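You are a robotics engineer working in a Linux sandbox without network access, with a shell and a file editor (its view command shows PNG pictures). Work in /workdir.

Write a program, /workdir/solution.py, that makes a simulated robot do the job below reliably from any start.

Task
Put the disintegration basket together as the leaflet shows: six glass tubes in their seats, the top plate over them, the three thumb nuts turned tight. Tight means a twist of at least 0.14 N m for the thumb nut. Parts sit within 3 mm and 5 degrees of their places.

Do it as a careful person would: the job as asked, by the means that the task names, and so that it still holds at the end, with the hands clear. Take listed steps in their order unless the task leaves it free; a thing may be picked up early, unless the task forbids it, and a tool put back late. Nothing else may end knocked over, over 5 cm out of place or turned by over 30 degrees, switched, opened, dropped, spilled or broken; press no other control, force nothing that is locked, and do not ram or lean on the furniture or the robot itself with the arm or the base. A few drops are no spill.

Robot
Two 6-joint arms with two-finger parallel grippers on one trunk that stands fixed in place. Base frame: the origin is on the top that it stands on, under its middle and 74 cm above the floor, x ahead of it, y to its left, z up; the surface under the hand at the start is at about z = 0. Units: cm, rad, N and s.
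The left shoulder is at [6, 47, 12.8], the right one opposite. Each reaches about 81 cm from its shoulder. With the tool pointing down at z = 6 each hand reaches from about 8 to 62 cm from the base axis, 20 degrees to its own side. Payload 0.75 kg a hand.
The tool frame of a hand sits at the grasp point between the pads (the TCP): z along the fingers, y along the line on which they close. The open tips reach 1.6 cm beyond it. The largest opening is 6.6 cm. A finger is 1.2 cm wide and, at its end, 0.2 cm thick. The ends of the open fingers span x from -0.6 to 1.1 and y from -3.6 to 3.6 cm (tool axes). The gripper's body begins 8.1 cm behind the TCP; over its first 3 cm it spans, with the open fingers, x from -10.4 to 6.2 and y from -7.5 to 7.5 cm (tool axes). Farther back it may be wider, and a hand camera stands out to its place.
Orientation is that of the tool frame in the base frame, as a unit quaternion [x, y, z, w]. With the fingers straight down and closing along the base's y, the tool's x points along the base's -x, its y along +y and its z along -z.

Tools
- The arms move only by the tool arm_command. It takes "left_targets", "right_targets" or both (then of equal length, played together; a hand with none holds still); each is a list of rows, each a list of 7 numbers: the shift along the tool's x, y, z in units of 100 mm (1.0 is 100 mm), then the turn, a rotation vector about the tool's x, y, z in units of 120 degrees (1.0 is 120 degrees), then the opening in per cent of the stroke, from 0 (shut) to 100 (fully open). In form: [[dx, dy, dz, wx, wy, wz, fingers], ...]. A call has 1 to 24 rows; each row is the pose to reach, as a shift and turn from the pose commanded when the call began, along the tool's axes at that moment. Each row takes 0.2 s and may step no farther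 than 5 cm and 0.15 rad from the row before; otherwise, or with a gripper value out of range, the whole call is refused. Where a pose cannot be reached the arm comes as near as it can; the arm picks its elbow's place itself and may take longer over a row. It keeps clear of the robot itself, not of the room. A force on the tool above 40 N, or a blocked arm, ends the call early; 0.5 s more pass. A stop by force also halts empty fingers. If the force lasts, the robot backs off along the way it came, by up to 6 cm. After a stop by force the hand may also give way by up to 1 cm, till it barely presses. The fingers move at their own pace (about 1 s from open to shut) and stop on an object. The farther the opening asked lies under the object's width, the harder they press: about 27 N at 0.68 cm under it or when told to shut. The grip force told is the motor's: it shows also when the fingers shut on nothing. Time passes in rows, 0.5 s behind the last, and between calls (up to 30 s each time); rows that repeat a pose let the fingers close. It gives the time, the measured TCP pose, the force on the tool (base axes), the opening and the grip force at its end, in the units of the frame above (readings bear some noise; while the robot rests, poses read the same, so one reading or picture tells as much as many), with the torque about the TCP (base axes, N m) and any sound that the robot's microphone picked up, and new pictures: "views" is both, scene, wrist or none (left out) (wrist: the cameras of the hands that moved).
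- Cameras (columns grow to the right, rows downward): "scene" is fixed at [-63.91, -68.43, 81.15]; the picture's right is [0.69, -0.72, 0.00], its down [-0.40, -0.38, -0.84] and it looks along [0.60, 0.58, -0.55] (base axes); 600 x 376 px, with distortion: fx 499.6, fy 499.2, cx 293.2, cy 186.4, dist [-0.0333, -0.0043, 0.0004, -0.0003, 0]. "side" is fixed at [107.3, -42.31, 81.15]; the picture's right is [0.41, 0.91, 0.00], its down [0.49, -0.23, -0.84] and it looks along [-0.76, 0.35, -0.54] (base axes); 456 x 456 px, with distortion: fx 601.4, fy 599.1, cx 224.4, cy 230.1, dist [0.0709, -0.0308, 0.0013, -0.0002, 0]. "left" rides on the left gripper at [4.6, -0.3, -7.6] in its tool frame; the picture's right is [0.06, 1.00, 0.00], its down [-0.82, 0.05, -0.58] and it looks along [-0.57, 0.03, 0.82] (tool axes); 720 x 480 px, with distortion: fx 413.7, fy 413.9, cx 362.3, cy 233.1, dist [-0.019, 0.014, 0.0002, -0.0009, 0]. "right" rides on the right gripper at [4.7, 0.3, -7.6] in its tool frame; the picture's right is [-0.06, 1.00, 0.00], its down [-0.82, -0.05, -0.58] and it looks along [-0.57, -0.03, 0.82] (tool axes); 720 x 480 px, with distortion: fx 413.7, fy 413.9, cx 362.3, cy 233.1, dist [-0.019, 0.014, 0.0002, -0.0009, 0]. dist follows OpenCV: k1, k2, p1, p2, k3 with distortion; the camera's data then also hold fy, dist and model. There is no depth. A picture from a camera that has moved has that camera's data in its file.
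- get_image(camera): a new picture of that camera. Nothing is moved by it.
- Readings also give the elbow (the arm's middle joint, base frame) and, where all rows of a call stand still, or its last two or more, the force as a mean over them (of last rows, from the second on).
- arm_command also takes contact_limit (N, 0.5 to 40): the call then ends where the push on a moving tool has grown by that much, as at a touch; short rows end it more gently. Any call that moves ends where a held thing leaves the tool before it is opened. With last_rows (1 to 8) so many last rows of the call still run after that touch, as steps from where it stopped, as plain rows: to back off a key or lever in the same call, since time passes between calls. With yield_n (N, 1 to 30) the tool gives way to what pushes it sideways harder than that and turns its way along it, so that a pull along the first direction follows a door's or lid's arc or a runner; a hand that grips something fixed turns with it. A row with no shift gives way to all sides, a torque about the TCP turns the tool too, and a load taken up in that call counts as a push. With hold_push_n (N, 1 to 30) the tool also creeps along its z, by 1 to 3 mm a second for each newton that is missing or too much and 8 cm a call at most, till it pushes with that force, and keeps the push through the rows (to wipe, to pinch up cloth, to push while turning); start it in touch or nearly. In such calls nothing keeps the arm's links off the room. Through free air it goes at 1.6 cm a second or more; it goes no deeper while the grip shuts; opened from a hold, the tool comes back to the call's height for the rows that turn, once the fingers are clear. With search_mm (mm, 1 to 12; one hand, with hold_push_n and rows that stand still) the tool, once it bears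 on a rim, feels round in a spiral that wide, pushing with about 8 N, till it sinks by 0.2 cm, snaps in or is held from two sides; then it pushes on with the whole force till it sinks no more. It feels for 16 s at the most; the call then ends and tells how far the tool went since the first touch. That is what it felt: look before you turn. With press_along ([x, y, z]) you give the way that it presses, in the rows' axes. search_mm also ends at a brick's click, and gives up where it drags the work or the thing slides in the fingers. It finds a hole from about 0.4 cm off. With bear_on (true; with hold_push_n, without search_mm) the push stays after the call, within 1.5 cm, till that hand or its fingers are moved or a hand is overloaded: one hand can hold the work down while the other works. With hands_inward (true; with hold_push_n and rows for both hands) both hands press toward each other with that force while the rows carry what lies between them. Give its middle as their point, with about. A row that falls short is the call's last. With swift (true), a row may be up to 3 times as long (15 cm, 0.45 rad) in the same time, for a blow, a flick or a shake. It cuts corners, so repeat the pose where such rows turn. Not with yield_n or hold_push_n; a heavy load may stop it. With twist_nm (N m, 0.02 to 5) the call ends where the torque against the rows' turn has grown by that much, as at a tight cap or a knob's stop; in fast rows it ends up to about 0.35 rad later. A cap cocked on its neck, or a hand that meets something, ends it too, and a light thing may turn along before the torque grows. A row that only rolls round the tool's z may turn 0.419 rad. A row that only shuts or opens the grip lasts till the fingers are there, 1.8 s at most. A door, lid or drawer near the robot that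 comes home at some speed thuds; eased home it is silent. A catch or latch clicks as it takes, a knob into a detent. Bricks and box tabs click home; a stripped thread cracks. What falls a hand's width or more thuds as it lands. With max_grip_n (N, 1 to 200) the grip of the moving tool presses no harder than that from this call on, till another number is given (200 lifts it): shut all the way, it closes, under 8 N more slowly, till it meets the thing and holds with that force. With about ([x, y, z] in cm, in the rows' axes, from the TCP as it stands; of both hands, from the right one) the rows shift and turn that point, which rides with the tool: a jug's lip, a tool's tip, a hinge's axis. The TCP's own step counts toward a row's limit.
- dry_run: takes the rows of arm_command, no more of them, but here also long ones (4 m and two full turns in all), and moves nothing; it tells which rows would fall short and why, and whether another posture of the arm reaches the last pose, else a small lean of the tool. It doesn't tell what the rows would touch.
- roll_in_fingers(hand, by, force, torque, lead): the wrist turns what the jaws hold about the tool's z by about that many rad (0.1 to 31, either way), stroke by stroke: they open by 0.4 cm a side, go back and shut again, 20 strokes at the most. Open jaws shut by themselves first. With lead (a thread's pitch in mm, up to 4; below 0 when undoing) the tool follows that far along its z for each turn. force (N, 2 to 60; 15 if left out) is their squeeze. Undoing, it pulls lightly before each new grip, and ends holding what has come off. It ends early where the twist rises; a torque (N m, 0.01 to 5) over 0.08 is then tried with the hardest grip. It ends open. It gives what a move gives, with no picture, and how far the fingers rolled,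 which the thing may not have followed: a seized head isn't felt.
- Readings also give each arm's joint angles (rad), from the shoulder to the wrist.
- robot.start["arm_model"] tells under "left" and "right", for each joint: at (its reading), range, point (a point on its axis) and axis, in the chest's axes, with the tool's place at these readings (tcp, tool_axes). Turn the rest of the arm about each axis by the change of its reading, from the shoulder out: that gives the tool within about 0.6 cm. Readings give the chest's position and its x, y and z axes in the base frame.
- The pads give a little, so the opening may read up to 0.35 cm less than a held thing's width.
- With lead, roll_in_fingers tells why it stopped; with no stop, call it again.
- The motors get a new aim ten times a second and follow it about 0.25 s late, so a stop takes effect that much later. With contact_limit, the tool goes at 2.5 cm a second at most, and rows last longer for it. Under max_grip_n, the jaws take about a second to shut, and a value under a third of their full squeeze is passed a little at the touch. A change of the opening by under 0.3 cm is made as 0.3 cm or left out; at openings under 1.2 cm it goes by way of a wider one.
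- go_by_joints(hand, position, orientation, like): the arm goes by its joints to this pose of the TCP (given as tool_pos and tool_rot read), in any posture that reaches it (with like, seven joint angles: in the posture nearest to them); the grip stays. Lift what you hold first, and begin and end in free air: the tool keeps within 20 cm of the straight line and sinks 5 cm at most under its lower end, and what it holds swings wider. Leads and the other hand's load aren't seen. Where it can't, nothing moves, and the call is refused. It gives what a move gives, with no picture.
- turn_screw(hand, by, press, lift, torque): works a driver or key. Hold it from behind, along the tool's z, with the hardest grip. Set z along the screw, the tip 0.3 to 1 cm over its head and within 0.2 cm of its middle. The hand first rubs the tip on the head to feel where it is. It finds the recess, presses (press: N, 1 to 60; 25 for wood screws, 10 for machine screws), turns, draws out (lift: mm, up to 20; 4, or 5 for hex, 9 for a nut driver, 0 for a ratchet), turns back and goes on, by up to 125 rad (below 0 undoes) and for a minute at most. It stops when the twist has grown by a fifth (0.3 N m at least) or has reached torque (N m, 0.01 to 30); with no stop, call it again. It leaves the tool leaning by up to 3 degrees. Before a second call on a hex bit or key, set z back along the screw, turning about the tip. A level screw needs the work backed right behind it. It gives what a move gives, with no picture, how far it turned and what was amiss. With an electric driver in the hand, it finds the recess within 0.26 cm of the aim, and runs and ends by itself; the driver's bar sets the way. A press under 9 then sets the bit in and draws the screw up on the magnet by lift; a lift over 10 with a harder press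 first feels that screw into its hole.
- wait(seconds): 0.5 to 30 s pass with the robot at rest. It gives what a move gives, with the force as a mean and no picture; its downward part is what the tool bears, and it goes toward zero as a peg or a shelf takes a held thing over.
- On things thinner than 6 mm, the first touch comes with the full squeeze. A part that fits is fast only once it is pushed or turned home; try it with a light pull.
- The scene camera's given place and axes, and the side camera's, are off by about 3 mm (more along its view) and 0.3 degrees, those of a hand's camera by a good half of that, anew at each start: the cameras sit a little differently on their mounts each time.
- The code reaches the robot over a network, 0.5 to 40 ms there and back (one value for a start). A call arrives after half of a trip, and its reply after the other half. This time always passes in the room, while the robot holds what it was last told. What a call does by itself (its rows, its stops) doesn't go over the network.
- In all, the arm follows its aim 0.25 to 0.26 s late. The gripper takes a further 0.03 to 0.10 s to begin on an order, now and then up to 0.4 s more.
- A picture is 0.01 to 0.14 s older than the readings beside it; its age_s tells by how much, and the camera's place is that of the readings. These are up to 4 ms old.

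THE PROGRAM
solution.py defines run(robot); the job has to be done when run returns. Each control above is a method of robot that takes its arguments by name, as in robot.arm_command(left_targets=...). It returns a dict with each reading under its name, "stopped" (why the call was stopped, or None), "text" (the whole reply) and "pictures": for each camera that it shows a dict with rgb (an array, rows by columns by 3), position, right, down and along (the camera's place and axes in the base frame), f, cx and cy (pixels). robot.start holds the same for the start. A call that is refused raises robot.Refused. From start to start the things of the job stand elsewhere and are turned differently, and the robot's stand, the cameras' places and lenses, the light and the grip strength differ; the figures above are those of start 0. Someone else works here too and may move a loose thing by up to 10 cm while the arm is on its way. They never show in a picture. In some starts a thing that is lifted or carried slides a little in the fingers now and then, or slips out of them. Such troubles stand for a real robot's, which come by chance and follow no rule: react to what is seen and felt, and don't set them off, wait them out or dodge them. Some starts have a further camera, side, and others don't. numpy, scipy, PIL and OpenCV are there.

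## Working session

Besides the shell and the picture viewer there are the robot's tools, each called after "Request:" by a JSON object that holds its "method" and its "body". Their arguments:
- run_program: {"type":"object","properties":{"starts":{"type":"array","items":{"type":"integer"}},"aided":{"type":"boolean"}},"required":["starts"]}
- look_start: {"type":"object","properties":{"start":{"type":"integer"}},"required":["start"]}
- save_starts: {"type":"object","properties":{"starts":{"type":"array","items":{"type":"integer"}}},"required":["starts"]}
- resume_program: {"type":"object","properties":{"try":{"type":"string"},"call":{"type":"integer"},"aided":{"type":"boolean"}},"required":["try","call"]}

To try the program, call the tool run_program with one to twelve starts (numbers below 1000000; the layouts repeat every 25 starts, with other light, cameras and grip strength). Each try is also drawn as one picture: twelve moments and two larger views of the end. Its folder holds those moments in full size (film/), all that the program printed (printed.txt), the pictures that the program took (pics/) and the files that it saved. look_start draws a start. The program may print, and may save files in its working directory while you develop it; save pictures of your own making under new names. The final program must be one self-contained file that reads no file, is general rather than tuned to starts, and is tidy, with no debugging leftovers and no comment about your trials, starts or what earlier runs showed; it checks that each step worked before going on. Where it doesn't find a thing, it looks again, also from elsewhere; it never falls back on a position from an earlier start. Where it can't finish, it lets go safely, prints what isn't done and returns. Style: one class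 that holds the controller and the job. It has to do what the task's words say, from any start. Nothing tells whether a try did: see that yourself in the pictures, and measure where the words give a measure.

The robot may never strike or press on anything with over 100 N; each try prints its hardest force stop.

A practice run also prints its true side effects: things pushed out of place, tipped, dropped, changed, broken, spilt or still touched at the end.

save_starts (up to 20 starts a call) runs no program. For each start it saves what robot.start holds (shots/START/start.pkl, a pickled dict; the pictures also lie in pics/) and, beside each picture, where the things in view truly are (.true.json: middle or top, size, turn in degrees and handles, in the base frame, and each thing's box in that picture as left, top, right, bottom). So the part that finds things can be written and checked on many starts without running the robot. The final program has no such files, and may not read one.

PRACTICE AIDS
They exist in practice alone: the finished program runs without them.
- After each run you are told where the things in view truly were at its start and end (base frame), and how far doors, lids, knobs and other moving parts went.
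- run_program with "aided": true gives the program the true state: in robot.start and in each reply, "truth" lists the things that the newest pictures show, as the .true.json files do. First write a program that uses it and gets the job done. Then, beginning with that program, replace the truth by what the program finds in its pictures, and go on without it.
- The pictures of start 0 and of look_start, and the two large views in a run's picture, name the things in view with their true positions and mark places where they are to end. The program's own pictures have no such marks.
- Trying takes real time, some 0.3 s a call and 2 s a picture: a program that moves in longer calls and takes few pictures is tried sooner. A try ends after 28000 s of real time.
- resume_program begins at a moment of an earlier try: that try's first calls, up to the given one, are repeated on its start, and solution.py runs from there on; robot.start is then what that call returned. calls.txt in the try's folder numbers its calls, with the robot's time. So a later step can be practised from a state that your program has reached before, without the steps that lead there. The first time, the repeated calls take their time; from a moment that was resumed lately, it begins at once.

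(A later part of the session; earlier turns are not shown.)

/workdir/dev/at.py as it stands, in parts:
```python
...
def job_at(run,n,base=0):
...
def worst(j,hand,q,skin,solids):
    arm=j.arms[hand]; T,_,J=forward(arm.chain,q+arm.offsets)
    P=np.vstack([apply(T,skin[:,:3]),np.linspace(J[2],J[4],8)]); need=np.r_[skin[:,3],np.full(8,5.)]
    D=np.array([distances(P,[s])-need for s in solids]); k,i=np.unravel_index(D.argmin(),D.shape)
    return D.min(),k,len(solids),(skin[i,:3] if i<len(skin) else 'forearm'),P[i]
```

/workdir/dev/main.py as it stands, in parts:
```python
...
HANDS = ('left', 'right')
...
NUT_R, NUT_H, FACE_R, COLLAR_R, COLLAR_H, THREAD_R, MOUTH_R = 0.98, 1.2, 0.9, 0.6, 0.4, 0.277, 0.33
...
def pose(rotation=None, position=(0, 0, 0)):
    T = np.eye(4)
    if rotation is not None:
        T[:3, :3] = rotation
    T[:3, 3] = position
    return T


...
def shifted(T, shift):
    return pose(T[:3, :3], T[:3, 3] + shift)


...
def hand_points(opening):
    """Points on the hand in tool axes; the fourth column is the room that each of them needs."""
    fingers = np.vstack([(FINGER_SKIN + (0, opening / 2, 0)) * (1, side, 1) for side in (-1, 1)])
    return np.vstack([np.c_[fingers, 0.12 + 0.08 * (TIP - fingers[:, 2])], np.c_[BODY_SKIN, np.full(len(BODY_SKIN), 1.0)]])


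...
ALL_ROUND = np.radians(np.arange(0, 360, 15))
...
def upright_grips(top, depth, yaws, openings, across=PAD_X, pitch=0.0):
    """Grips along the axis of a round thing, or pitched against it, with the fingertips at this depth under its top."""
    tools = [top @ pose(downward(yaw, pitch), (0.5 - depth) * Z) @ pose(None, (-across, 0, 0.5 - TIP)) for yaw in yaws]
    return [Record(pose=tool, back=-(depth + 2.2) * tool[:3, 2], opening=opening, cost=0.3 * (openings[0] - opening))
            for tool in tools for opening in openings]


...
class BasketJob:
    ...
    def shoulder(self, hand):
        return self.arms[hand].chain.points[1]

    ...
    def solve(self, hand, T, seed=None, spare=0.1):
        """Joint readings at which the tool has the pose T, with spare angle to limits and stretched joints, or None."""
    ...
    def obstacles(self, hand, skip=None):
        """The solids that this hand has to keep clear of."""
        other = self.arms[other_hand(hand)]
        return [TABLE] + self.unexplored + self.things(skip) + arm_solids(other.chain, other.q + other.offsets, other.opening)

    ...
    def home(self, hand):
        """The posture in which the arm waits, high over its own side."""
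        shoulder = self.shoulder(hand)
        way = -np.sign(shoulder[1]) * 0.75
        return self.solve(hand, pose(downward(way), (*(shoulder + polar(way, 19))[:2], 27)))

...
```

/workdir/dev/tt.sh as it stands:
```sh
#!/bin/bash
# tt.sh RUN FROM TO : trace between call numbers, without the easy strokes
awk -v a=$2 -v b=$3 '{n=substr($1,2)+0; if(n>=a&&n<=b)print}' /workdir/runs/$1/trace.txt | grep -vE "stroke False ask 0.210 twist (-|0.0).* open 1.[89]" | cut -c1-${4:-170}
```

```bash
cd /workdir/dev && cat > d42.py <<'E'
from at import *
from collections import Counter
j=job_at('041_start6',823)
for h in HANDS: j.arms[h].q=j.home(h); j.arms[h].load=None
print([(p.kind,p.pose[:3,3]) for p in j.parts], j.shoulder('right'))
part=[p for p in j.parts if p.kind=='nut'][0]
h='right'
S=j.obstacles(h)
for k,s in enumerate(S[:20]):
    M=s[:12].reshape(3,4); print(k,-M[:,3]@M[:,:3],s[12:])
for pitch in (0,.25,-.25,.5,-.5,.7):
    G=upright_grips(part.pose@pose(None,NUT_H*Z),.9,ALL_ROUND,(3.4,2.8),.2,pitch); out=[]
    for g in G:
        P=[j.solve(h,shifted(g.pose,s*g.back)) for s in (0,.5,1)]
        if any(q is None for q in P): out.append((-99,'reach',g.pose[:3,2],g.pose[:3,0],g.opening)); continue
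        w=min((worst(j,h,q,hand_points(g.opening),S) for q in P),key=lambda w:w[0])
        out.append((round(w[0],2),int(w[1]),w[3],w[4],g.pose[:3,2],g.pose[:3,0],g.opening,P[0]))
    out.sort(key=lambda o:-o[0])
    print(pitch,len(G),Counter(o[1] for o in out))
    for o in out[:4]: print(o)
E
python d42.py; python vw.py 041_start6 823 raw
```

```text
[('basket', array([16.84,  4.35,  0.02])), ('nut', array([ 14.62, -36.5 ,   0.  ]))] [  5.99 -47.    12.81]
0 [  0.   0. -10.] [200. 200.  10.   0.]
1 [0.   0.   6.25] [5.5  5.5  6.25 1.  ]
2 [-8.  0. 33.] [ 3.    3.   24.91  1.  ]
3 [46.62  0.52 10.28] [ 6.15 23.5  15.25  0.  ]
4 [ 5.99 47.    2.5 ] [12.  12.   2.5  1. ]
5 [ 5.99 47.    4.5 ] [11.  11.   4.5  1. ]
6 [ 5.99 47.    8.  ] [7.5 7.5 8.  1. ]
7 [  5.99 -47.     2.5 ] [12.  12.   2.5  1. ]
8 [  5.99 -47.     4.5 ] [11.  11.   4.5  1. ]
9 [  5.99 -47.     8.  ] [7.5 7.5 8.  1. ]
10 [ 14.8 -25.8   0.4] [9.5 6.4 0.4 0. ]
11 [15.  23.4  0.4] [8.5 6.  0.4 0. ]
12 [13.05 29.27  1.  ] [0.9 0.9 1.  1. ]
13 [18.65 29.08  1.  ] [0.9 0.9 1.  1. ]
14 [12.85 23.48  1.  ] [0.9 0.9 1.  1. ]
15 [18.45 23.28  1.  ] [0.9 0.9 1.  1. ]
16 [12.65 17.68  1.  ] [0.9 0.9 1.  1. ]
17 [18.25 17.48  1.  ] [0.9 0.9 1.  1. ]
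18 [16.84  4.35  0.61] [4.6  4.6  0.59 1.  ]
19 [20.78  4.04  3.8 ] [0.4  0.4  3.77 1.  ]
0 48 Counter({9: 22, 8: 22, 'reach': 4})
(np.float64(-0.97), 9, array([ 6.2, -1.2, -7.2]), array([ 11.22, -41.59,   9.1 ]), array([ 0.,  0., -1.]), array([-0.71, -0.71,  0.  ]), 3.4, array([ 0.87, -0.47,  2.79,  0.02,  0.82,  0.08]))
(np.float64(-0.97), 9, array([ 6.2, -1.2, -7.2]), array([ 11.22, -41.59,   9.1 ]), array([ 0.,  0., -1.]), array([-0.71, -0.71,  0.  ]), 2.8, array([ 0.87, -0.47,  2.79,  0.02,  0.82,  0.08]))
(np.float64(-1.02), 9, array([ 6.2,  1.2, -7.2]), array([ 10.58, -41.09,  12.2 ]), array([ 0.,  0., -1.]), array([-0.5 , -0.87,  0.  ]), 3.4, array([ 0.88, -0.47,  2.79,  0.02,  0.82, -0.18]))
(np.float64(-1.02), 9, array([ 6.2,  1.2, -7.2]), array([ 10.58, -41.09,  12.2 ]), array([ 0.,  0., -1.]), array([-0.5 , -0.87,  0.  ]), 2.8, array([ 0.88, -0.47,  2.79,  0.02,  0.82, -0.18]))
0.25 48 Counter({9: 23, 8: 12, 10: 6, 7: 5, 'reach': 2})
(np.float64(-0.29), 10, array([-0.34,  1.44,  1.1 ]), array([ 13.97, -35.11,   0.67]), array([-0.17, -0.17, -0.97]), array([-0.69, -0.69,  0.25]), 2.8, array([ 0.85, -0.24,  2.64,  0.04,  0.98,  0.04]))
(np.float64(-0.29), 10, array([-0.34,  2.15,  1.1 ]), array([ 13.01, -34.97,   0.67]), array([-0.12, -0.21, -0.97]), array([-0.48, -0.84,  0.25]), 3.4, array([ 0.92, -0.24,  2.64, -0.02,  0.98, -0.11]))
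(np.float64(-0.29), 10, array([-0.34,  1.85,  1.1 ]), array([ 13.27, -35.12,   0.67]), array([-0.12, -0.21, -0.97]), array([-0.48, -0.84,  0.25]), 2.8, array([ 0.92, -0.24,  2.64, -0.02,  0.98, -0.11]))
(np.float64(-0.35), 10, array([-0.15,  1.65,  1.6 ]), array([ 13.98, -34.96,   0.23]), array([-0.21, -0.12, -0.97]), array([-0.84, -0.48,  0.25]), 2.8, array([ 0.77, -0.25,  2.65,  0.1 ,  0.98,  0.19]))
-0.25 48 Counter({9: 33, 8: 11, 'reach': 4})
(np.float64(-2.12), 8, array([-2.8,  4.1, -4. ]), array([ 12.95, -40.61,   6.5 ]), array([-0.25,  0.  , -0.97]), array([ 0.97, -0.  , -0.25]), 2.8, array([ 0.65, -0.31,  2.69,  0.2 ,  0.96, -2.62]))
(np.float64(-2.23), 8, array([-2.8, -4.1, -4. ]), array([ 11.09, -39.18,   6.5 ]), array([ 0.06, -0.24, -0.97]), array([-0.25,  0.94, -0.25]), 2.8, array([ 1.12, -0.31,  2.7 , -0.18,  0.95,  2.55]))
(np.float64(-2.32), 8, array([-2.8,  4.4, -4. ]), array([ 12.95, -40.91,   6.5 ]), array([-0.25,  0.  , -0.97]), array([ 0.97, -0.  , -0.25]), 3.4, array([ 0.65, -0.31,  2.69,  0.2 ,  0.96, -2.62]))
(np.float64(-2.37), 9, array([-12. ,  -2.6,  -8.6]), array([ 12.03, -45.94,  13.24]), array([-0.  , -0.25, -0.97]), array([ 0.  ,  0.97, -0.25]), 3.4, array([ 1.05, -0.29,  2.68, -0.13,  0.97,  2.71]))
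0.5 48 Counter({8: 15, 10: 10, 9: 9, 'reach': 8, 7: 6})
(np.float64(-0.11), 10, array([-0.53,  1.78,  0.6 ]), array([ 13.12, -35.19,   0.89]), array([-0.12, -0.46, -0.88]), array([-0.23, -0.85,  0.48]), 3.4, array([ 1.06, -0.03,  2.52, -0.11,  1.14, -0.18]))
(np.float64(-0.11), 10, array([-0.53,  1.48,  0.6 ]), array([ 13.41, -35.27,   0.89]), array([-0.12, -0.46, -0.88]), array([-0.23, -0.85,  0.48]), 2.8, array([ 1.06, -0.03,  2.52, -0.11,  1.14, -0.18]))
(np.float64(-0.29), 10, array([-0.34,  1.85,  1.1 ]), array([ 13.25, -35.17,   0.54]), array([-0.24, -0.42, -0.88]), array([-0.44, -0.76,  0.48]), 2.8, array([ 0.95, -0.02,  2.5 , -0.03,  1.16, -0.08]))
(np.float64(-0.38), 7, array([ 1.7 ,  3.15, -2.1 ]), array([ 11.46, -36.28,   4.33]), array([-0.  , -0.48, -0.88]), array([-0.  , -0.88,  0.48]), 2.8, array([ 1.17, -0.06,  2.54, -0.19,  1.12, -0.28]))
-0.5 48 Counter({8: 18, 'reach': 16, 9: 14})
(np.float64(-1.0), 8, array([-2.8,  4.1, -4. ]), array([ 14.41, -40.61,   6.73]), array([-0.48,  0.  , -0.88]), array([ 0.88, -0.  , -0.48]), 2.8, array([ 0.51, -0.1 ,  2.58,  0.29,  1.11, -2.82]))
(np.float64(-1.01), 9, array([-12. ,  -2.6,  -8.6]), array([ 12.03, -42.57,  15.19]), array([-0.  , -0.48, -0.88]), array([ 0.  ,  0.88, -0.48]), 3.4, array([ 1.16, -0.07,  2.55, -0.19,  1.13,  2.86]))
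(np.float64(-1.01), 9, array([-12. ,  -2.6,  -8.6]), array([ 12.03, -42.57,  15.19]), array([-0.  , -0.48, -0.88]), array([ 0.  ,  0.88, -0.48]), 2.8, array([ 1.16, -0.07,  2.55, -0.19,  1.13,  2.86]))
(np.float64(-1.18), 8, array([-2.8,  4.4, -4. ]), array([ 14.41, -40.91,   6.73]), array([-0.48,  0.  , -0.88]), array([ 0.88, -0.  , -0.48]), 3.4, array([ 0.51, -0.1 ,  2.58,  0.29,  1.11, -2.82]))
0.7 48 Counter({8: 13, 'reach': 10, 10: 9, 0: 8, 9: 6, 7: 2})
(np.float64(-0.64), 0, array([-12. ,   2.6,  -8.6]), array([ 30.2 , -33.9 ,   0.36]), array([-0.64,  0.  , -0.76]), array([-0.76,  0.  ,  0.64]), 3.4, array([0.43, 0.09, 2.49, 0.31, 1.23, 0.23]))
(np.float64(-0.64), 0, array([-12. ,   2.6,  -8.6]), array([ 30.2 , -33.9 ,   0.36]), array([-0.64,  0.  , -0.76]), array([-0.76,  0.  ,  0.64]), 2.8, array([0.43, 0.09, 2.49, 0.31, 1.23, 0.23]))
(np.float64(-0.64), 0, array([-12. ,   2.6,  -8.6]), array([ 29.  , -29.95,   0.36]), array([-0.62, -0.17, -0.76]), array([-0.74, -0.2 ,  0.64]), 3.4, array([0.56, 0.12, 2.44, 0.23, 1.26, 0.16]))
(np.float64(-0.64), 0, array([-12. ,   2.6,  -8.6]), array([ 29.  , -29.95,   0.36]), array([-0.62, -0.17, -0.76]), array([-0.74, -0.2 ,  0.64]), 2.8, array([0.56, 0.12, 2.44, 0.23, 1.26, 0.16]))
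```

```bash
cd /workdir/dev && ./tt.sh 041_start15 880 1062 170
```

```text
[882 1201s]   held nut [ 0.21 -0.01  2.01] [ 0.    0.01 -1.  ] 0.95 err [0.28 0.02 0.02] t0
[882 1201s]   see basket [16.33  4.28  0.01] d [ 0.18 -0.   -0.01  0.  ] 0.89/97 err [ 0.23  0.08 -0.01] t0
[893 1211s]   SUNK 0.51/0.55 calls 11 off [ 0.06 -0.07] F [-2.  -9.   4.2]
[894 1211s]   held nut [ 0.22 -0.01  2.01] [ 0.01  0.01 -1.  ] 0.88 err [ 0.27 -0.   -0.03] t0
[894 1211s]   see basket [16.34  4.29  0.04] d [-0.19  0.01  0.01  0.02] 0.89/95 err [ 0.24 -0.01  0.01] t0
[896 1214s]   grip right 2.52 -> 2.52 [14.31  1.12 10.68]
[898 1216s]   see basket [16.37  4.32  0.  ] d [-0.17  0.03  0.03 -0.04] 0.91/171 err [ 0.27  0.02 -0.02] t0
[898 1216s] STEP 18 [0, 1, 2, 3, 4, 5] True {0, 1, 2} {0, 1} cpu 66
[898 1216s]  tighten
[898 1216s]  shift_basket
[901 1227s]   see basket [16.34  4.19  0.01] d [ 0.59 -0.03 -0.13  0.  ] 0.77/177 err [ 0.24 -0.11 -0.02] t0
[907 1234s]   grip left 0.00 -> 1.06 [16.33  4.16 11.62]
[910 1240s]   press lag [-0.14 -0.03  0.02] F [ 1.3 -9.1 -2.4]
[912 1242s]   grip left 2.26 -> 2.27 [16.41  4.35 11.66]
[924 1263s]   see basket [16.25  4.23 -0.03] d [-0.28  0.03 -0.02 -0.03] 0.94/228 err [ 0.15  0.03 -0.06] t0
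[927 1271s]   nut height 0.57 yaw 5 (([19.6, 2.5, 9.3], -137.0, 0), [([16.1, 4.2, 4.6], 4.0)])
[933 1276s]   nut height 0.58 yaw 5 (([19.6, 2.5, 9.3], -137.0, 0), [([16.1, 4.2, 4.6], 4.0)])
[943 1290s]   nut height 0.54 yaw 21 (([19.6, 2.5, 9.3], -137.0, 0), [([16.1, 4.2, 4.6], 4.0)])
[953 1300s]   nut height 0.12 yaw 17 (([21.2, 1.4, 9.3], -126.0, 0), [([17.4, 2.4, 4.6], 15.0)])
[967 1314s]   nut height 0.55 yaw 13 (([20.3, 2.2, 9.3], -129.0, 0), [([16.6, 3.4, 4.6], 13.0)])
[967 1314s] TROUBLE the helping fingers do not get round the stud ['tighten:2063', 'make_fork:2044']
[967 1314s]  recover
[969 1316s]   grip left 4.19 -> 4.2 [14.63  8.05 10.05]
[972 1320s]   grip right 3.63 -> 3.64 [20.09  2.49  9.99]
[975 1332s] survey
[1023 1394s]   see basket [16.76  3.38  0.  ] d [ 0.05 -0.   -0.05  0.  ] 0.97/227 err [ 0.16 -0.02 -0.02] t0
[1024 1397s]   found 8 [('b', 16.8, 3.4, 4.6, 1.0)]
[1024 1397s] STEP 19 [0, 1, 2, 3, 4, 5] True {0, 1, 2} {0, 1} cpu 79
[1024 1397s]  tighten
[1026 1402s]   nut height 0.54 yaw 13 (([20.3, 2.2, 9.3], -129.0, 0), [([16.6, 3.4, 4.6], 13.0)])
[1031 1406s]   nut height 0.53 yaw 11 (([20.3, 2.2, 9.3], -129.0, 0), [([16.6, 3.4, 4.6], 13.0)])
[1043 1422s]   nut height 0.53 yaw 27 (([20.3, 2.2, 9.3], -129.0, 0), [([16.6, 3.4, 4.6], 13.0)])
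[1052 1430s]   nut height 0.50 yaw 23 (([21.7, 1.2, 9.3], -120.0, 0), [([17.8, 1.8, 4.6], 21.0)])
[1060 1439s]   nut height 0.53 yaw 23 (([21.6, 1.8, 9.3], -122.0, 0), [([17.7, 2.4, 4.6], 21.0)])
[1060 1439s] TROUBLE the helping fingers do not get round the stud ['tighten:2063', 'make_fork:2044']
[1060 1439s]  recover
[1062 1441s]   grip left 4.22 -> 4.2 [16.    5.5  10.53]
```

```bash
cd /workdir/dev && python vw.py 041_start15 933 943 1031 1043
```

```text
(no output)
```

View /workdir/v/a.png

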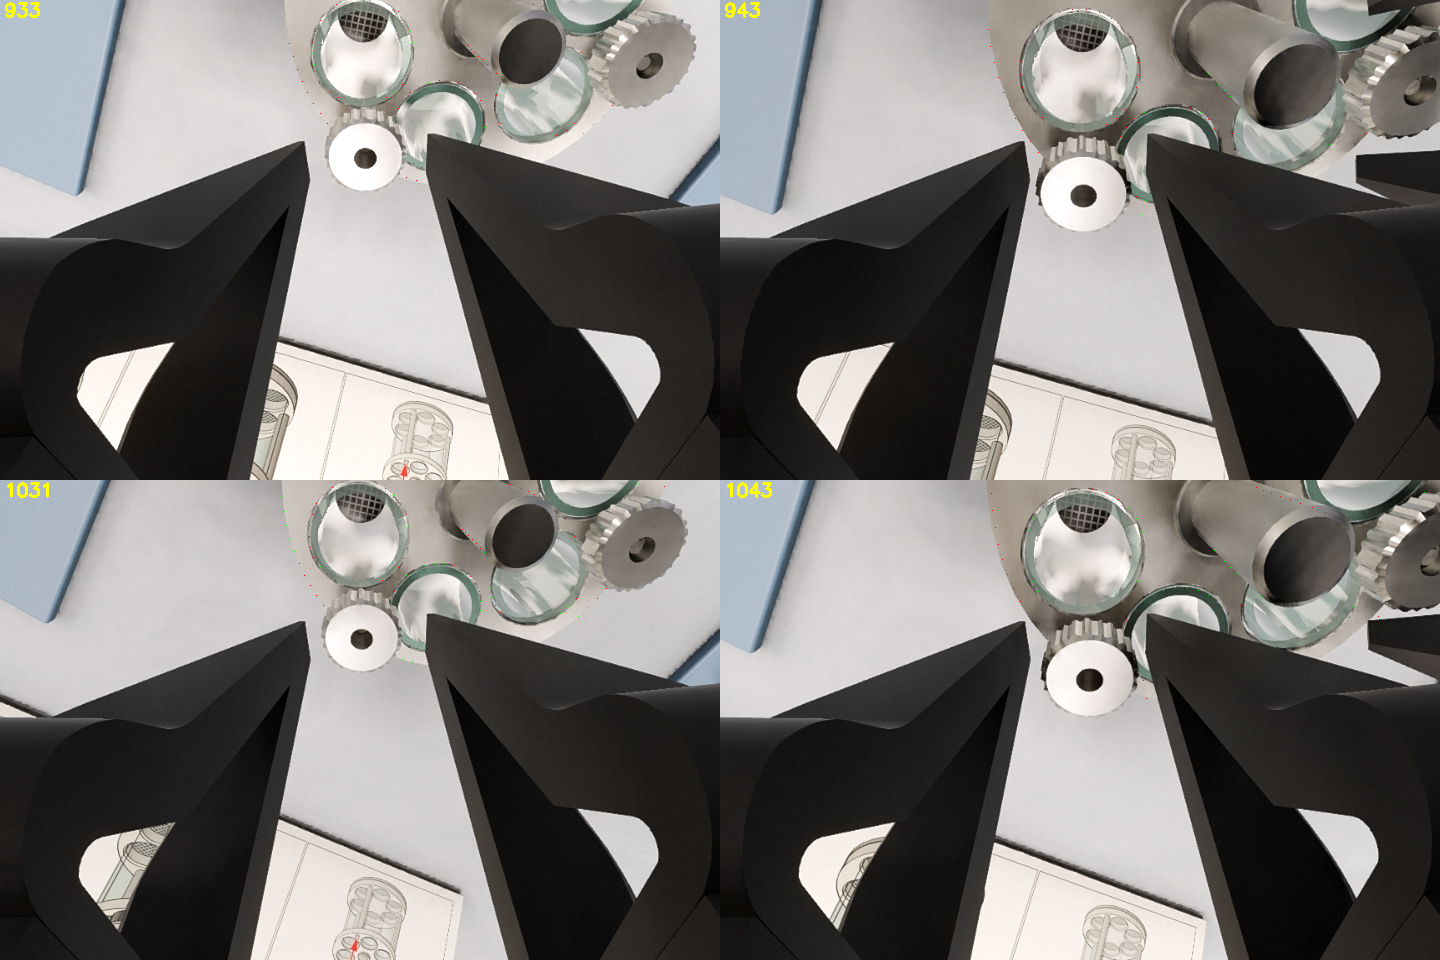

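```bash
cd /workdir && cat src/p3*.py
```

```text
# ---------------------------------------------------------------------------------- pictures

def make_view(picture):
    rgb = np.asarray(picture['rgb'], np.uint8)
    axes = np.array([picture['right'], picture['down'], picture['along']], float).T
    return Record(rgb=rgb, pose=pose(nearest_rotation(axes), picture['position']),
                  focal=np.array([picture['f'], picture.get('fy', picture['f'])]),
                  centre=np.array([picture['cx'], picture['cy']]),
                  dist=np.array(picture.get('dist', np.zeros(5)), float))


def blur(image, sigma):
    return cv2.GaussianBlur(image, (0, 0), sigma)


def layers(view):
    """Brightness, greenness and blueness of the picture, each lightly smoothed."""
    r, g, b = cv2.split(blur(view.rgb.astype(np.float32), 0.7))
    colour = [blur(c, 0.8) for c in (g - (r + b) / 2, b - r)]
    return cv2.merge([0.3 * r + 0.59 * g + 0.11 * b] + colour)


def to_pixels(view, points):
    """Pixel positions of points given in the camera's axes."""
    depth = np.maximum(points[..., 2], 0.5)
    x, y = points[..., 0] / depth, points[..., 1] / depth
    r = np.minimum(x * x + y * y, 2.0)
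    k1, k2, p1, p2, k3 = view.dist
    return np.stack([x * k + 2 * p1 * x * y + p2 * (r + 2 * x * x),
                     y * k + 2 * p2 * x * y + p1 * (r + 2 * y * y)], -1) * view.focal + view.centre


def project(view, points):
    return to_pixels(view, apply(inv(view.pose), points))


def rays(view, pixels):
    K = np.array([[view.focal[0], 0, view.centre[0]], [0, view.focal[1], view.centre[1]], [0, 0, 1]])
    xy = cv2.undistortPoints(np.reshape(pixels, (-1, 1, 2)).astype(float), K, view.dist)[:, 0]
    return np.c_[xy, np.ones(len(xy))] @ view.pose[:3, :3].T


def on_level(view, pixels, z):
    """Where the rays through these pixels meet the level z."""
    d = rays(view, pixels)
    eye = view.pose[:3, 3]
    return eye + d * ((z - eye[2]) / np.minimum(d[:, 2], -1e-3))[:, None]


def sample(image, pixels, outside=None):
    """Interpolated picture values at pixel positions of any shape."""
    flat = np.reshape(pixels, (-1, 2)).astype(np.float32)
    count = len(flat)
    grid = np.resize(flat, (count // 1024 + 1, 1024, 2))
    border = cv2.BORDER_REPLICATE if outside is None else cv2.BORDER_CONSTANT
    values = cv2.remap(image, grid, None, cv2.INTER_LINEAR, borderMode=border, borderValue=outside or 0)
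    return values.reshape(-1, *image.shape[2:])[:count].reshape(*np.shape(pixels)[:-1], *image.shape[2:])


def finger_mask(view):
    """True where the picture shows the room, False on the hand's own fingers and at the border."""
    mask = np.full(view.rgb.shape[:2], 255, np.uint8)
    for side in (-1, 1):
        corners = FINGER_HULL * (1, side, 1) + (0, side * view.opening / 2, 0)
        seen = apply(inv(view.mount), np.vstack([a + s * (b - a) for a, b in itertools.combinations(corners, 2)
                                                 for s in (0, 0.25, 0.5, 0.75, 1)]))
        seen = seen[seen[:, 2] > 1.5]
        cv2.fillConvexPoly(mask, cv2.convexHull(np.rint(to_pixels(view, seen)).astype(np.int32)), 0)
    return cv2.erode(mask, np.ones((9, 9), np.uint8), borderValue=0).astype(np.float32) / 255


def prepared(view):
    """The view with its layers and finger mask worked out."""
    if not hasattr(view, 'layers'):
        view.layers, view.free, view.slopes = layers(view), finger_mask(view), {}
    return view


def beside(view, load):
    """The view without what the part in the hand hides."""
    mask = np.ones(view.rgb.shape[:2], np.float32)
    holes = [cylinder_surface(BORE_R, 0.3, 0.3, 0.4) + polar(a, SEAT_RING) for a in SEAT_ANGLES if load.kind == 'plate']
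    for k, points in enumerate([PART_SKIN[load.kind]] + holes):
        pixels = project(view, apply(view.tool @ load.held, points))
        cv2.fillConvexPoly(mask, cv2.convexHull(np.rint(pixels).astype(np.int32)), min(k, 1))
    return Record(**{**vars(prepared(view)), 'free': view.free * cv2.erode(mask, np.ones((7, 7))), 'slopes': {}})


# ------------------------------------------------------------------------------- edge models
# An edge model is an array with a row per point: position, outward normal, tangent, polarity
# (1: brighter outside, 2: greener outside, 3: either; negative: inside; 0: any change) and the number of its group.

def rim_edges(centre, radius, count, polarity=0, group=0):
    a = (np.arange(count) + 0.5) * 2 * np.pi / count
    out = np.c_[np.cos(a), np.sin(a), np.zeros(count)]
    return np.c_[centre + radius * out, out, np.cross(Z, out), np.tile((polarity, group), (count, 1))]


def side_edges(centre, radius, low, high, count, eye, polarity=0, group=0):
    """The two outlines of an upright cylinder as seen from eye."""
    to_eye = eye[:2] - np.asarray(centre)[:2]
    if norm(to_eye) < 1.5 * radius:
        return np.zeros((0, 11))
    rows = []
    for side in (-1, 1):
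        out = polar(heading(to_eye) + side * np.arccos(radius / norm(to_eye)))
        rows += [np.r_[centre[:2] + radius * out[:2], z, out, Z, polarity, group] for z in np.linspace(low, high, count)]
    return np.array(rows)


def behind(points, eye, centre, radius, low, high):
    """Which points an upright cylinder hides from eye."""
    d = eye - points[:, :3]
    offset = points[:, :2] - np.asarray(centre)[:2]
    rise = np.where(np.abs(d[:, 2]) < 1e-6, 1e-6, d[:, 2])
    ends = np.sort(np.clip([(low - points[:, 2]) / rise, (high - points[:, 2]) / rise], 0, 1), axis=0)
    t = np.clip(-(offset * d[:, :2]).sum(1) / ((d[:, :2] ** 2).sum(1) + 1e-9), ends[0], ends[1])
    return (norm(offset + t[:, None] * d[:, :2], axis=1) < radius) & (ends[1] > ends[0])


def near_side(E, eye):
    """For each point of a rim, the cosine between its outward normal and the way to the eye, seen along z."""
    return (E[:, 3:5] * unit(eye[:2] - E[:, :2])).sum(1)


def mouth_edges(centre, eye, count, group=0):
    """The pale green ring that the end of a tube shows; from close by, the band under it shows too."""
    if norm(eye - centre) > 17:
        return np.vstack([rim_edges(centre, TUBE_R, count, -3, group), rim_edges(centre, BORE_R, count, 3, group)])
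    outer = rim_edges(centre, TUBE_R + 0.015, count, 0, group)
    outer[near_side(outer, eye) > 0.15, 2] -= BAND
    return np.vstack([outer, rim_edges(centre, BORE_R - 0.005, count, 0, group)])


def frame_edges(eye, filled=()):
    """Groups: 0 base rim, 1 empty seats, 2 posts, 3 studs, 10 + k the mouth of the tube in seat k."""
    seats = [polar(a, SEAT_RING) for a in SEAT_ANGLES]
    posts = [polar(a, POST_RING) for a in POST_ANGLES]
    E = np.vstack([rim_edges(FRAME_TOP * Z, DISC_R, 90, -1, 0)]
                  + [rim_edges(seat + SEAT_EDGE * Z, SEAT_R, 30, 1, 1) for k, seat in enumerate(seats) if k not in filled])
    for post in posts:
        E = E[~behind(E, eye, post, POST_R + 0.15, FRAME_TOP, POST_TOP + 0.1)]
    E = np.vstack([E] + [side_edges(p, POST_R, 2.2, SHOULDER - 0.4, 10, eye, 0, 2) for p in posts]
                  + [side_edges(p, STUD_R, SHOULDER + 0.6, POST_TOP - 0.3, 3, eye, 0, 3) for p in posts])
    for k in filled:
        E = E[~behind(E, eye, seats[k], TUBE_R + 0.12, FRAME_TOP, TUBE_TOP + 0.1)]
    return np.vstack([E] + [mouth_edges(seats[k] + TUBE_TOP * Z, eye, 24, 10 + k) for k in filled])


def plate_edges(eye):
    """Groups: 0 rim, 1 tube holes, 2 eyes for the studs, 3 stem."""
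    E = np.vstack([rim_edges(PLATE_TOP * Z, DISC_R + 0.015, 90, -1, 0)]
                  + [rim_edges(polar(a, SEAT_RING, PLATE_TOP), HOLE_R, 30, 1, 1) for a in SEAT_ANGLES]
                  + [rim_edges(polar(a, POST_RING, PLATE_TOP), EYE_R, 12, 1, 2) for a in POST_ANGLES])
    E = E[~behind(E, eye, 0 * Z, STEM_R + 0.15, PLATE_TOP, STEM_TOP + 0.1)]
    return np.vstack([E, side_edges(0 * Z, STEM_R, 1.8, STEM_TOP - 0.4, 8, eye, 0, 3)])


def basket_edges(eye, basket):
    """The edges of the basket as far as it is put together; what shows of the frame under the plate is group 4."""
    if not basket.capped:
        return frame_edges(eye, basket.filled)
    E = plate_edges(eye - SHOULDER * Z)
    E[:, 2] += SHOULDER
    under = frame_edges(eye)
    outer = (under[:, :2] @ unit(eye[:2]) > 0.5 * norm(under[:, :2], axis=1)) & np.isin(under[:, 10], (0, 2))
    under = under[outer & ~behind(under, eye, 0 * Z, DISC_R + 0.1, SHOULDER, TUBE_TOP)]
    under[:, 10] = 4
    E = np.vstack([E[E[:, 10] != 2], under])
    for stud, post in enumerate(polar(a, POST_RING) for a in POST_ANGLES):
        radius, top = (NUT_R + 0.1, POST_TOP + 0.7) if stud in basket.nuts else (STUD_R + 0.1, POST_TOP)
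        E = E[~behind(E, eye, post, radius, TUBE_TOP - 0.1, top)]
        if stud not in basket.nuts:
            E = np.vstack([E, side_edges(post, STUD_R, TUBE_TOP + 0.3, POST_TOP - 0.15, 5, eye, 0, 2)])
    return E


def end_arc(z, radius, way, eye, count, polarity=0, group=0):
    """The part of a cylinder's end that belongs to its outline; way is 1 for the upper end and -1 for the lower."""
    E = rim_edges(z * Z, radius, count, polarity, group)
    E = E[near_side(E, eye) * np.sign((eye[2] - z) * way) < -0.35]
    E[:, 3:6] = way * Z
    return E


def tube_edges(eye):
    """Groups: 0 the end nearer to the eye, 1 the other end, 2 the sides."""
    if eye[2] < TUBE_L / 2:
        return tube_edges(eye * (1, 1, -1) + TUBE_L * Z) * np.r_[np.tile((1, 1, -1), 3), 1, 1] + np.eye(11)[2] * TUBE_L
    steep = unit(eye - TUBE_L * Z)[2]
    if steep > 0.65:
        body = np.vstack([end_arc(0, TUBE_R, -1, eye, 40, 0, 1), side_edges(0 * Z, TUBE_R - 0.01, 0.4, TUBE_L - 1.5, 10, eye, 0, 2)])
        return np.vstack([mouth_edges(TUBE_L * Z, eye, 40), body[~behind(body, eye, 0 * Z, TUBE_R + 0.05, TUBE_L - BAND, TUBE_L)]])
    return np.vstack([end_arc(TUBE_L, TUBE_R, 1, eye, 40, -2, 0), end_arc(0, TUBE_R, -1, eye, 40, -2, 1),
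                      side_edges(0 * Z, TINT_R, 0.6, TUBE_L - 0.6, 16, eye, -2, 2)])


def nut_edges(eye, dark_hole=True):
    """Groups: 0 the rim of a face, 1 the hole, 2 the collar, 3 the knurled sides."""
    steep = unit(eye - NUT_H / 2 * Z)[2]
    dark = dark_hole and norm(eye) > 13
    hole = rim_edges(NUT_H * Z, THREAD_R, 16, dark, 1) if steep > 0 else rim_edges(0 * Z, MOUTH_R, 16, dark, 1)
    collar = rim_edges(0 * Z, COLLAR_R, 30, 0, 2)
    if steep > 0.62:
        return np.vstack([rim_edges(NUT_H * Z, FACE_R, 36, 0, 0), hole])
    if steep < -0.62:
        face = rim_edges(COLLAR_H * Z, FACE_R, 36, 0, 0)
        return np.vstack([face[~behind(face, eye, 0 * Z, COLLAR_R, 0, COLLAR_H - 0.01)], hole, collar[near_side(collar, eye) > 0.6]])
    faces = np.vstack([rim_edges(z * Z, NUT_R, 36, 0, 0) for z in (COLLAR_H, NUT_H)])
    collar = np.vstack([collar[near_side(collar, eye) > 0.3], side_edges(0 * Z, COLLAR_R, 0.06, 0.3, 3, eye, 0, 2)])
    faces = faces[(near_side(faces, eye) > 0.3) & ~behind(faces, eye, 0 * Z, COLLAR_R, 0, COLLAR_H - 0.01)]
    rows = [faces, collar[~behind(collar, eye, 0 * Z, NUT_R + 0.05, COLLAR_H, NUT_H)],
            side_edges(0 * Z, NUT_R, COLLAR_H + 0.1, NUT_H - 0.1, 6, eye, 0, 3)]
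    return np.vstack(rows + [hole] * bool(abs(steep) > 0.3))


def knurl_edges(eye):
    """Points on the side of a nut, where the picture changes round it but not along it."""
    E = np.vstack([rim_edges(z * Z, NUT_R, 60) for z in (COLLAR_H + 0.12, NUT_H - 0.4, NUT_H - 0.12)])
    E = E[near_side(E, eye) > 0.5]
    return np.c_[E[:, :3], E[:, 6:9], np.tile(Z, (len(E), 1)), E[:, 9:]]


def model_of(part):
    models = {'tube': tube_edges, 'nut': lambda eye: nut_edges(eye, abs(part.pose[2, 2]) > 0.9),
              'plate': plate_edges, 'basket': lambda eye: basket_edges(eye, part)}
    return models[part.kind]


# ------------------------------------------------------------------------------ edge fitting

def edges_in_picture(view, M, E):
    """Pixels and outward picture normals of the model's points; M takes the model to the camera."""
    P = apply(M, E[:, :3])
    pixels = to_pixels(view, P)
    outward = to_pixels(view, P + 0.01 * E[:, 3:6] @ M[:3, :3].T) - pixels
    along = to_pixels(view, P + 0.01 * E[:, 6:9] @ M[:3, :3].T) - pixels
    normals = unit(np.c_[along[:, 1], -along[:, 0]])
    return pixels, normals * np.where((normals * outward).sum(1) < 0, -1, 1)[:, None]


def edge_strength(view, pixels, normals, polarity, offsets):
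    """How steeply the picture changes across each edge point, at these offsets along its normal."""
    step = offsets[1] - offsets[0]
    s = np.r_[offsets[0] - step, offsets, offsets[-1] + step]
    line = pixels[:, None] + s[None, :, None] * normals[:, None]
    along = np.c_[-normals[:, 1], normals[:, 0]][:, None]
    profile = sum(sample(view.layers, line + k * along) for k in (-1, 0, 1)) / 3
    slope = (profile[:, 2:] - profile[:, :-2]) / (2 * step)
    polarity = polarity[:, None]
    brighter, greener = slope[..., 0] * np.sign(polarity), 3 * slope[..., 1] * np.sign(polarity)
    return np.choose(np.abs(polarity).astype(int), [norm(slope * (1, 2.5, 0.8), axis=2), brighter, greener,
                                                    np.maximum(brighter, 0) + np.maximum(greener, 0)])


def search_edges(view, pixels, normals, polarity, reach):
    """The offset to the picture's edge for each point, and whether one was found."""
    s = np.arange(-reach - 0.5, reach + 0.51, 0.5)
    d = edge_strength(view, pixels, normals, polarity, s)
    middle = d[:, 1:-1]
    peak = (middle >= d[:, :-2]) & (middle > d[:, 2:]) & (middle > 1.5)
    merit = np.where(peak, np.sqrt(np.clip(middle, 0, 20)) * np.exp(-0.5 * (s[1:-1] / (0.8 * reach)) ** 2), 0)
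    k, i = merit.argmax(1) + 1, np.arange(len(d))
    a, b, c = d[i, k - 1], d[i, k], d[i, k + 1]
    return s[k] + 0.5 * np.clip(0.5 * (a - c) / np.minimum(a - 2 * b + c, -1e-6), -1, 1), merit.max(1) > 0


def visible_edges(view, T, model):
    M = inv(view.pose) @ T
    E = model(inv(M)[:3, 3])
    if len(E) == 0:
        return M, E, np.zeros((0, 2)), np.zeros((0, 2))
    pixels, normals = edges_in_picture(view, M, E)
    seen = sample(view.free, pixels, 0) > 0.5
    return M, E[seen], pixels[seen], normals[seen]


FREE = np.array([0.2, 0.2, 0.2, 5, 5, 5])
LEVEL = np.array([0.003, 0.003, 0.2, 5, 5, 0.05])


def fit_model(views, T, model, reaches=(6, 4, 3, 2, 2), slack=FREE):
    """Fit an edge model to the views, starting at pose T.

    slack is how far the pose may plausibly lie from T: turns about and shifts along its own axes.
    """
    start, prior = T, np.diag(1.0 / np.asarray(slack, float) ** 2)
    result = Record(pose=T, score=0.0, count=0, groups={}, information=prior)
    for reach in reaches:
        rows = []
        for view in views:
            M, E, pixels, normals = visible_edges(prepared(view), T, model)
            if len(E):
                offset, found = search_edges(view, pixels, normals, E[:, 9], reach)
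                slopes = [((to_pixels(view, apply(M @ nudge(d), E[:, :3])) - pixels) * normals).sum(1) / 1e-4
                          for d in np.eye(6) * 1e-4]
                rows.append(np.c_[np.array(slopes).T, offset, found, E[:, 9:]])
        if not rows:
            return result
        rows = np.vstack(rows)
        J, offset, found, by_colour, group = rows[:, :6], rows[:, 6], rows[:, 7] > 0, np.abs(rows[:, 8]) > 1, rows[:, 9]
        moved = difference(inv(start) @ T, np.eye(4))
        step = np.zeros(6)
        for _ in range(6):
            weight = found / (1 + ((offset - J @ step) / (0.35 * reach)) ** 2) ** 2
            information = J.T @ (J * weight[:, None])
            step = np.linalg.solve(information + prior, J.T @ (weight * offset) - prior @ moved)
        T = T @ nudge(step)
        good = found & (np.abs(offset - J @ step) < 1.0 + 0.5 * by_colour)
        result = Record(pose=T, score=good.mean(), count=len(good), information=information,
                        groups={int(g): good[group == g].mean() for g in np.unique(group)})
    return result


def edge_field(image, seen, floor):
    """The slopes of a picture along x and y, those well over floor cut down to length 1."""
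    gx, gy = (cv2.Sobel(blur(image, 1.0), cv2.CV_32F, *d) / 8 for d in ((1, 0), (0, 1)))
    scale = (seen / (np.hypot(gx, gy) + floor)).astype(np.float32)
    return gx * scale, gy * scale


def slide_model(views, T, model, shifts):
    """The merit of the model at each of these shifts (base axes) from pose T."""
    total, count = np.zeros(len(shifts)), 0
    for view in views:
        M, E, _, normals = visible_edges(prepared(view), T, model)
        pixels = to_pixels(view, apply(M, E[:, :3])[None] + (shifts @ view.pose[:3, :3])[:, None])
        for kind in np.unique(np.abs(E[:, 9])).astype(int):
            mix, chosen = ((1, 0, 0), (1, 0, 0), (0, 3, 0), (1, 3, 0))[kind], np.abs(E[:, 9]) == kind
            if mix not in view.slopes:
                view.slopes[mix] = cv2.merge(edge_field(blur(view.layers @ np.float32(mix), 0.7), view.free, 1.5))
            across = (sample(view.slopes[mix], pixels[:, chosen], 0) * normals[chosen]).sum(2)
            total += (across * np.sign(E[chosen, 9]) if kind else 1.3 * np.abs(across) - 0.3).sum(1)
        count += len(E)
    return total / max(count, 20)


def locate(view, starts, model, shifts, slack):
    """Search for the model at these shifts from each of the start poses, and fit it at the best."""
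    merits = np.array([slide_model([view], T, model, shifts) for T in starts])
    k, n = np.unravel_index(merits.argmax(), merits.shape)
    return fit_model([view], shifted(starts[k], shifts[n]), model, (6, 4, 3, 2, 2), slack)


def square_grid(half, step):
    a = np.arange(-half, half + 1e-6, step)
    return np.array([(x, y, 0.0) for x in a for y in a])


def around(point, half):
    return point[0] - half, point[1] - half, point[0] + half, point[1] + half


def straight_edges(a, b, count, outward, polarity=0, group=0):
    a, b = np.asarray(a, float), np.asarray(b, float)
    points = a + ((np.arange(count) + 0.5) / count)[:, None] * (b - a)
    return np.c_[points, np.tile(np.r_[outward, unit(b - a), polarity, group], (count, 1))]


def see_fingertips(views):
    """Where the point between the fingertips lies in the camera's axes, from pictures with the fingers wide open."""
    outline = np.vstack([straight_edges((0.9, 0.38, 1.2), (1.5, 1.5, -1.6), 14, (1, 0, 0.5), 1),
                         straight_edges((0.73, 0, TIP), (-0.05, 0, TIP + 0.01), 8, -Y, 1),
                         straight_edges((-0.3, 0.04, 1.18), (-1.29, 0.31, -1.57), 14, -Y, 1)])
    outline[:, 1] += STROKE / 2
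    outline = np.vstack([outline, outline * np.r_[np.tile((1, -1, 1), 3), 1, 1]])
    bare = [Record(**{**vars(prepared(v)), 'pose': v.mount, 'free': np.ones_like(v.free), 'slopes': {}}) for v in views]
    shifts = np.array(list(itertools.product(np.arange(-0.54, 0.55, 0.06), repeat=3)))
    start = pose(None, shifts[slide_model(bare[:4], pose(), lambda eye: outline, shifts).argmax()])
    fit = fit_model(bare, start, lambda eye: outline, (6, 4, 2, 2), [0.0003] * 3 + [0.3] * 3)
    return apply(inv(bare[0].pose) @ fit.pose, (PAD_X, 0, TIP)) if fit.score > 0.6 else None
```

```bash
cd /workdir/dev && cat trace_.py | head -120; cat > d43.py <<'E'
import re,glob,numpy as np
for f in sorted(glob.glob('/workdir/runs/04[01]_start*/trace.txt')):
    E=[]
    for l in open(f):
        m=re.match(r'\[(\d+) \d+s\]\s+nut height (-?[\d.]+) yaw (-?\d+) .*\], (-?[\d.]+)\)\]\)',l)
        if m: E.append((int(m[1]),(int(m[3])-float(m[4])+60)%120-60))
    print(f.split('/')[-2],len(E),[(n,e) for n,e in E if abs(e)>3.5])
E
python d43.py
```

```text
"""dev wrapper: logs steps, keeps view records and checkpoints"""
from main import *
from harness import *
import main,re,os,time,traceback,sys,glob
np.set_printoptions(precision=2,suppress=True,linewidth=200)
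class Stop(BaseException): pass
class Job(BasketJob):
    steps=0
    def log(s,*a):
        with open('trace.txt','a') as f: print(f'[{s.robot.n+s.robot.base} {s.robot.clock:.0f}s]',*a,file=f)
    def look(s,h):
        v=super().look(h); v.n=s.robot.n+s.robot.base
        a=s.arms[h]; m=Record(**{k:x for k,x in vars(v).items() if k!='rgb'}); m.truth=s.robot.truth; m.load=a.load and Record(**vars(a.load))
        m.basket=s.basket and pickle.loads(pickle.dumps(s.basket))
        with open('views.pkl','ab') as f: pickle.dump(m,f)
        return v
    def near(s,name,p):
        T=[t for t in s.robot.truth or [] if name in t['name'] and 'holder' not in t['name']]
        if not T: return ''
        t=min(T,key=lambda t:norm(t['centre']-p)); return f"err {p-t['centre']} t{t['tilt']}"
    def centre(s,kind,T): return apply(T,{'tube':TUBE_L/2,'nut':.6,'plate':2.33,'basket':4.575}[kind]*Z)
    def relocate(s,part,view,*a,**k):
        b=part.pose
        try: f=super().relocate(part,view,*a,**k)
        except Trouble: s.log('  relocate FAILED',part.kind,b[:3,3]); raise
        s.log('  see',part.kind,part.pose[:3,3],'d',difference(part.pose,b)[2:]*(57,1,1,1),'%.2f/%d'%(f.score,f.count),s.near({'basket':'frame'}.get(part.kind,part.kind),s.centre(part.kind,part.pose))); return f
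    def see_load(s,view):
        l=s.arms[view.hand].load; f=super().see_load(view)
        s.log('  held',l.kind,l.held[:3,3],l.held[:3,2],'%.2f'%f.score,s.near(l.kind,s.centre(l.kind,f.pose))); return f
    def survey(s,*a):
        if s.__dict__.pop('skip',0): return
        s.log('survey'); super().survey(*a)
        s.log('  found',len(s.boards),[(p.kind[0],*np.round(s.centre(p.kind,p.pose),1).tolist(),float(round(getattr(p,"merit",p.pose[2,2]),2))) for p in s.parts])
    def move(s,h,goal,step=1.0,**o):
        super().move(h,goal,step,**o)
        if o.get('learn') is False: s.log('  press lag',(s.tool(h)-goal)[:3,3],'F',s.arms[h].force)
    def sink(s,h,goal,point,depth):
        n=s.robot.n; q=s.arms[h].q; r=super().sink(h,goal,point,depth)
        s.log('  SUNK %.2f/%.2f'%(r,depth),'calls',s.robot.n-n,'off',(apply(s.tool(h),point)-apply(goal,point))[:2],'F',s.arms[h].force); return r
    def grip(s,h,w,**o):
        r=super().grip(h,w,**o); s.log('  grip',h,'%.2f'%w,'->',r,s.tool(h)[:3,3]); return r
    def next_step(s):
        s.steps+=1; pickle.dump(({k:v for k,v in s.__dict__.items() if k!='robot'},{}),open(f'ck_{s.robot.n+s.robot.base}.pkl','wb'))
        b=s.basket; s.log('STEP',s.steps,sorted(b.filled),b.capped,b.nuts,b.tight,'cpu %.0f'%time.process_time())
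        if s.until and s.until(s): raise Stop()
        try: super().next_step()
        except (Trouble,ValueError) as t:
            s.log('TROUBLE',t,[f'{f.name}:{f.lineno}' for f in traceback.extract_tb(t.__traceback__) if 'main' in f.filename][1:]); s.troubles+=1
            if s.troubles>s.most: raise Stop()
            raise
for name in ('take','set_down','mate','shift_basket','stand_tube','tighten','recover'):
    if hasattr(BasketJob,name):
        def f(s,*a,_n=name,**k):
            s.log(' '+_n,*[x.kind for x in a if hasattr(x,'kind')],*['z %s o %.1f c %.1f'%(x.pose[:3,2],x.opening,x.cost) for x in a if hasattr(x,'back')]); return getattr(BasketJob,_n)(s,*a,**k)
        setattr(Job,name,f)
def go(robot,until=None,most=3,ck=None,cls=Job,first=None):
    R=Proxy(robot); R.base=0; t0=time.time(); cls.until=staticmethod(until) if until else None; cls.most=most; cls.troubles=0
    try:
        if ck:
            j,_=restore(cls,R,ck); j.__dict__.setdefault('surveys',1); j.__dict__.setdefault('doubtful',[]); j.troubles=0; R.base=int(re.findall(r'ck_(\d+)',ck)[0])
            if first: first(j); raise Stop()
            j.skip=True
        else: j=cls(R)
        j.assemble()
    except Stop: pass
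    b=j.basket
    print('END',b and (len(b.filled),b.capped,b.nuts,b.tight),'troubles',j.troubles,'calls',R.n,'sim %.0f real %.0f cpu %.0f'%(R.clock,time.time()-t0,time.process_time()))
def _tr(s,stud):
    p=stud_pose(s.basket,stud)[:3,3]
    T=[t for t in s.robot.truth or [] if t['name']=='thumb nut']; F=[t for t in s.robot.truth or [] if 'frame' in t['name'] or t['name']=='basket top plate']
    t=min(T,key=lambda t:norm(t['centre']-p)) if T else None
    return (t and (t['centre'],t['yaw'],t['tilt'])),[(f['centre'],f['yaw']) for f in F[:1]]
def _centre(s,h,stud,*a,**k):
    r=BasketJob.see_nut(s,h,stud,*a,**k); s.log('  nut height %.2f'%r,'yaw %.0f'%np.degrees(heading(s.basket.pose[:3,0])),_tr(s,stud)); return r
def _stroke(s,h,an,tw):
    n=s.robot.n; r=BasketJob.stroke(s,h,an,tw)
    if r!='easy':
        x=[x for x in s.robot.recent if 'twist_nm' in x[0]][-1][1]
        s.log('  stroke',r,'ask %.3f angle %.1f'%(tw,an),'twist %.3f'%x[h+'_ft_torque'][2],'open',x[h+'_opening'],(x['stopped'] or '')[:70])
    return r
def _note(s,r):
    if hasattr(s,'robot') and hasattr(s.robot,'base'):
        L=[l for l in r.get('text','').split('\n') if any(w in l for w in ('crack','sound','click','hear','thud'))]
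        if L: s.log('   TEXT',L)
    return BasketJob.note(s,r)
Job.see_nut=_centre; Job.stroke=_stroke; Job.note=_note
040_start0 44 []
040_start10 27 []
040_start13 43 [(662, 6.0), (691, 6.0), (709, 5.0)]
040_start14 0 []
040_start5 45 [(520, -46.0), (646, 25.0)]
040_start8 44 [(1067, 4.0), (1077, 5.0), (1086, 5.0), (1094, 5.0), (1103, 5.0), (1113, 4.0), (1121, 4.0), (1127, 5.0)]
041_start1 54 [(1000, 5.0), (1188, 5.0)]
041_start10 43 []
041_start14 42 [(665, -4.0), (704, 7.0), (712, -4.0), (721, -4.0)]
041_start15 51 [(722, 11.0), (943, 17.0), (1043, 14.0), (1133, 16.0), (1224, 10.0)]
041_start17 43 []
041_start22 44 []
041_start4 51 []
041_start6 32 [(696, 4.0), (724, 4.0)]
```

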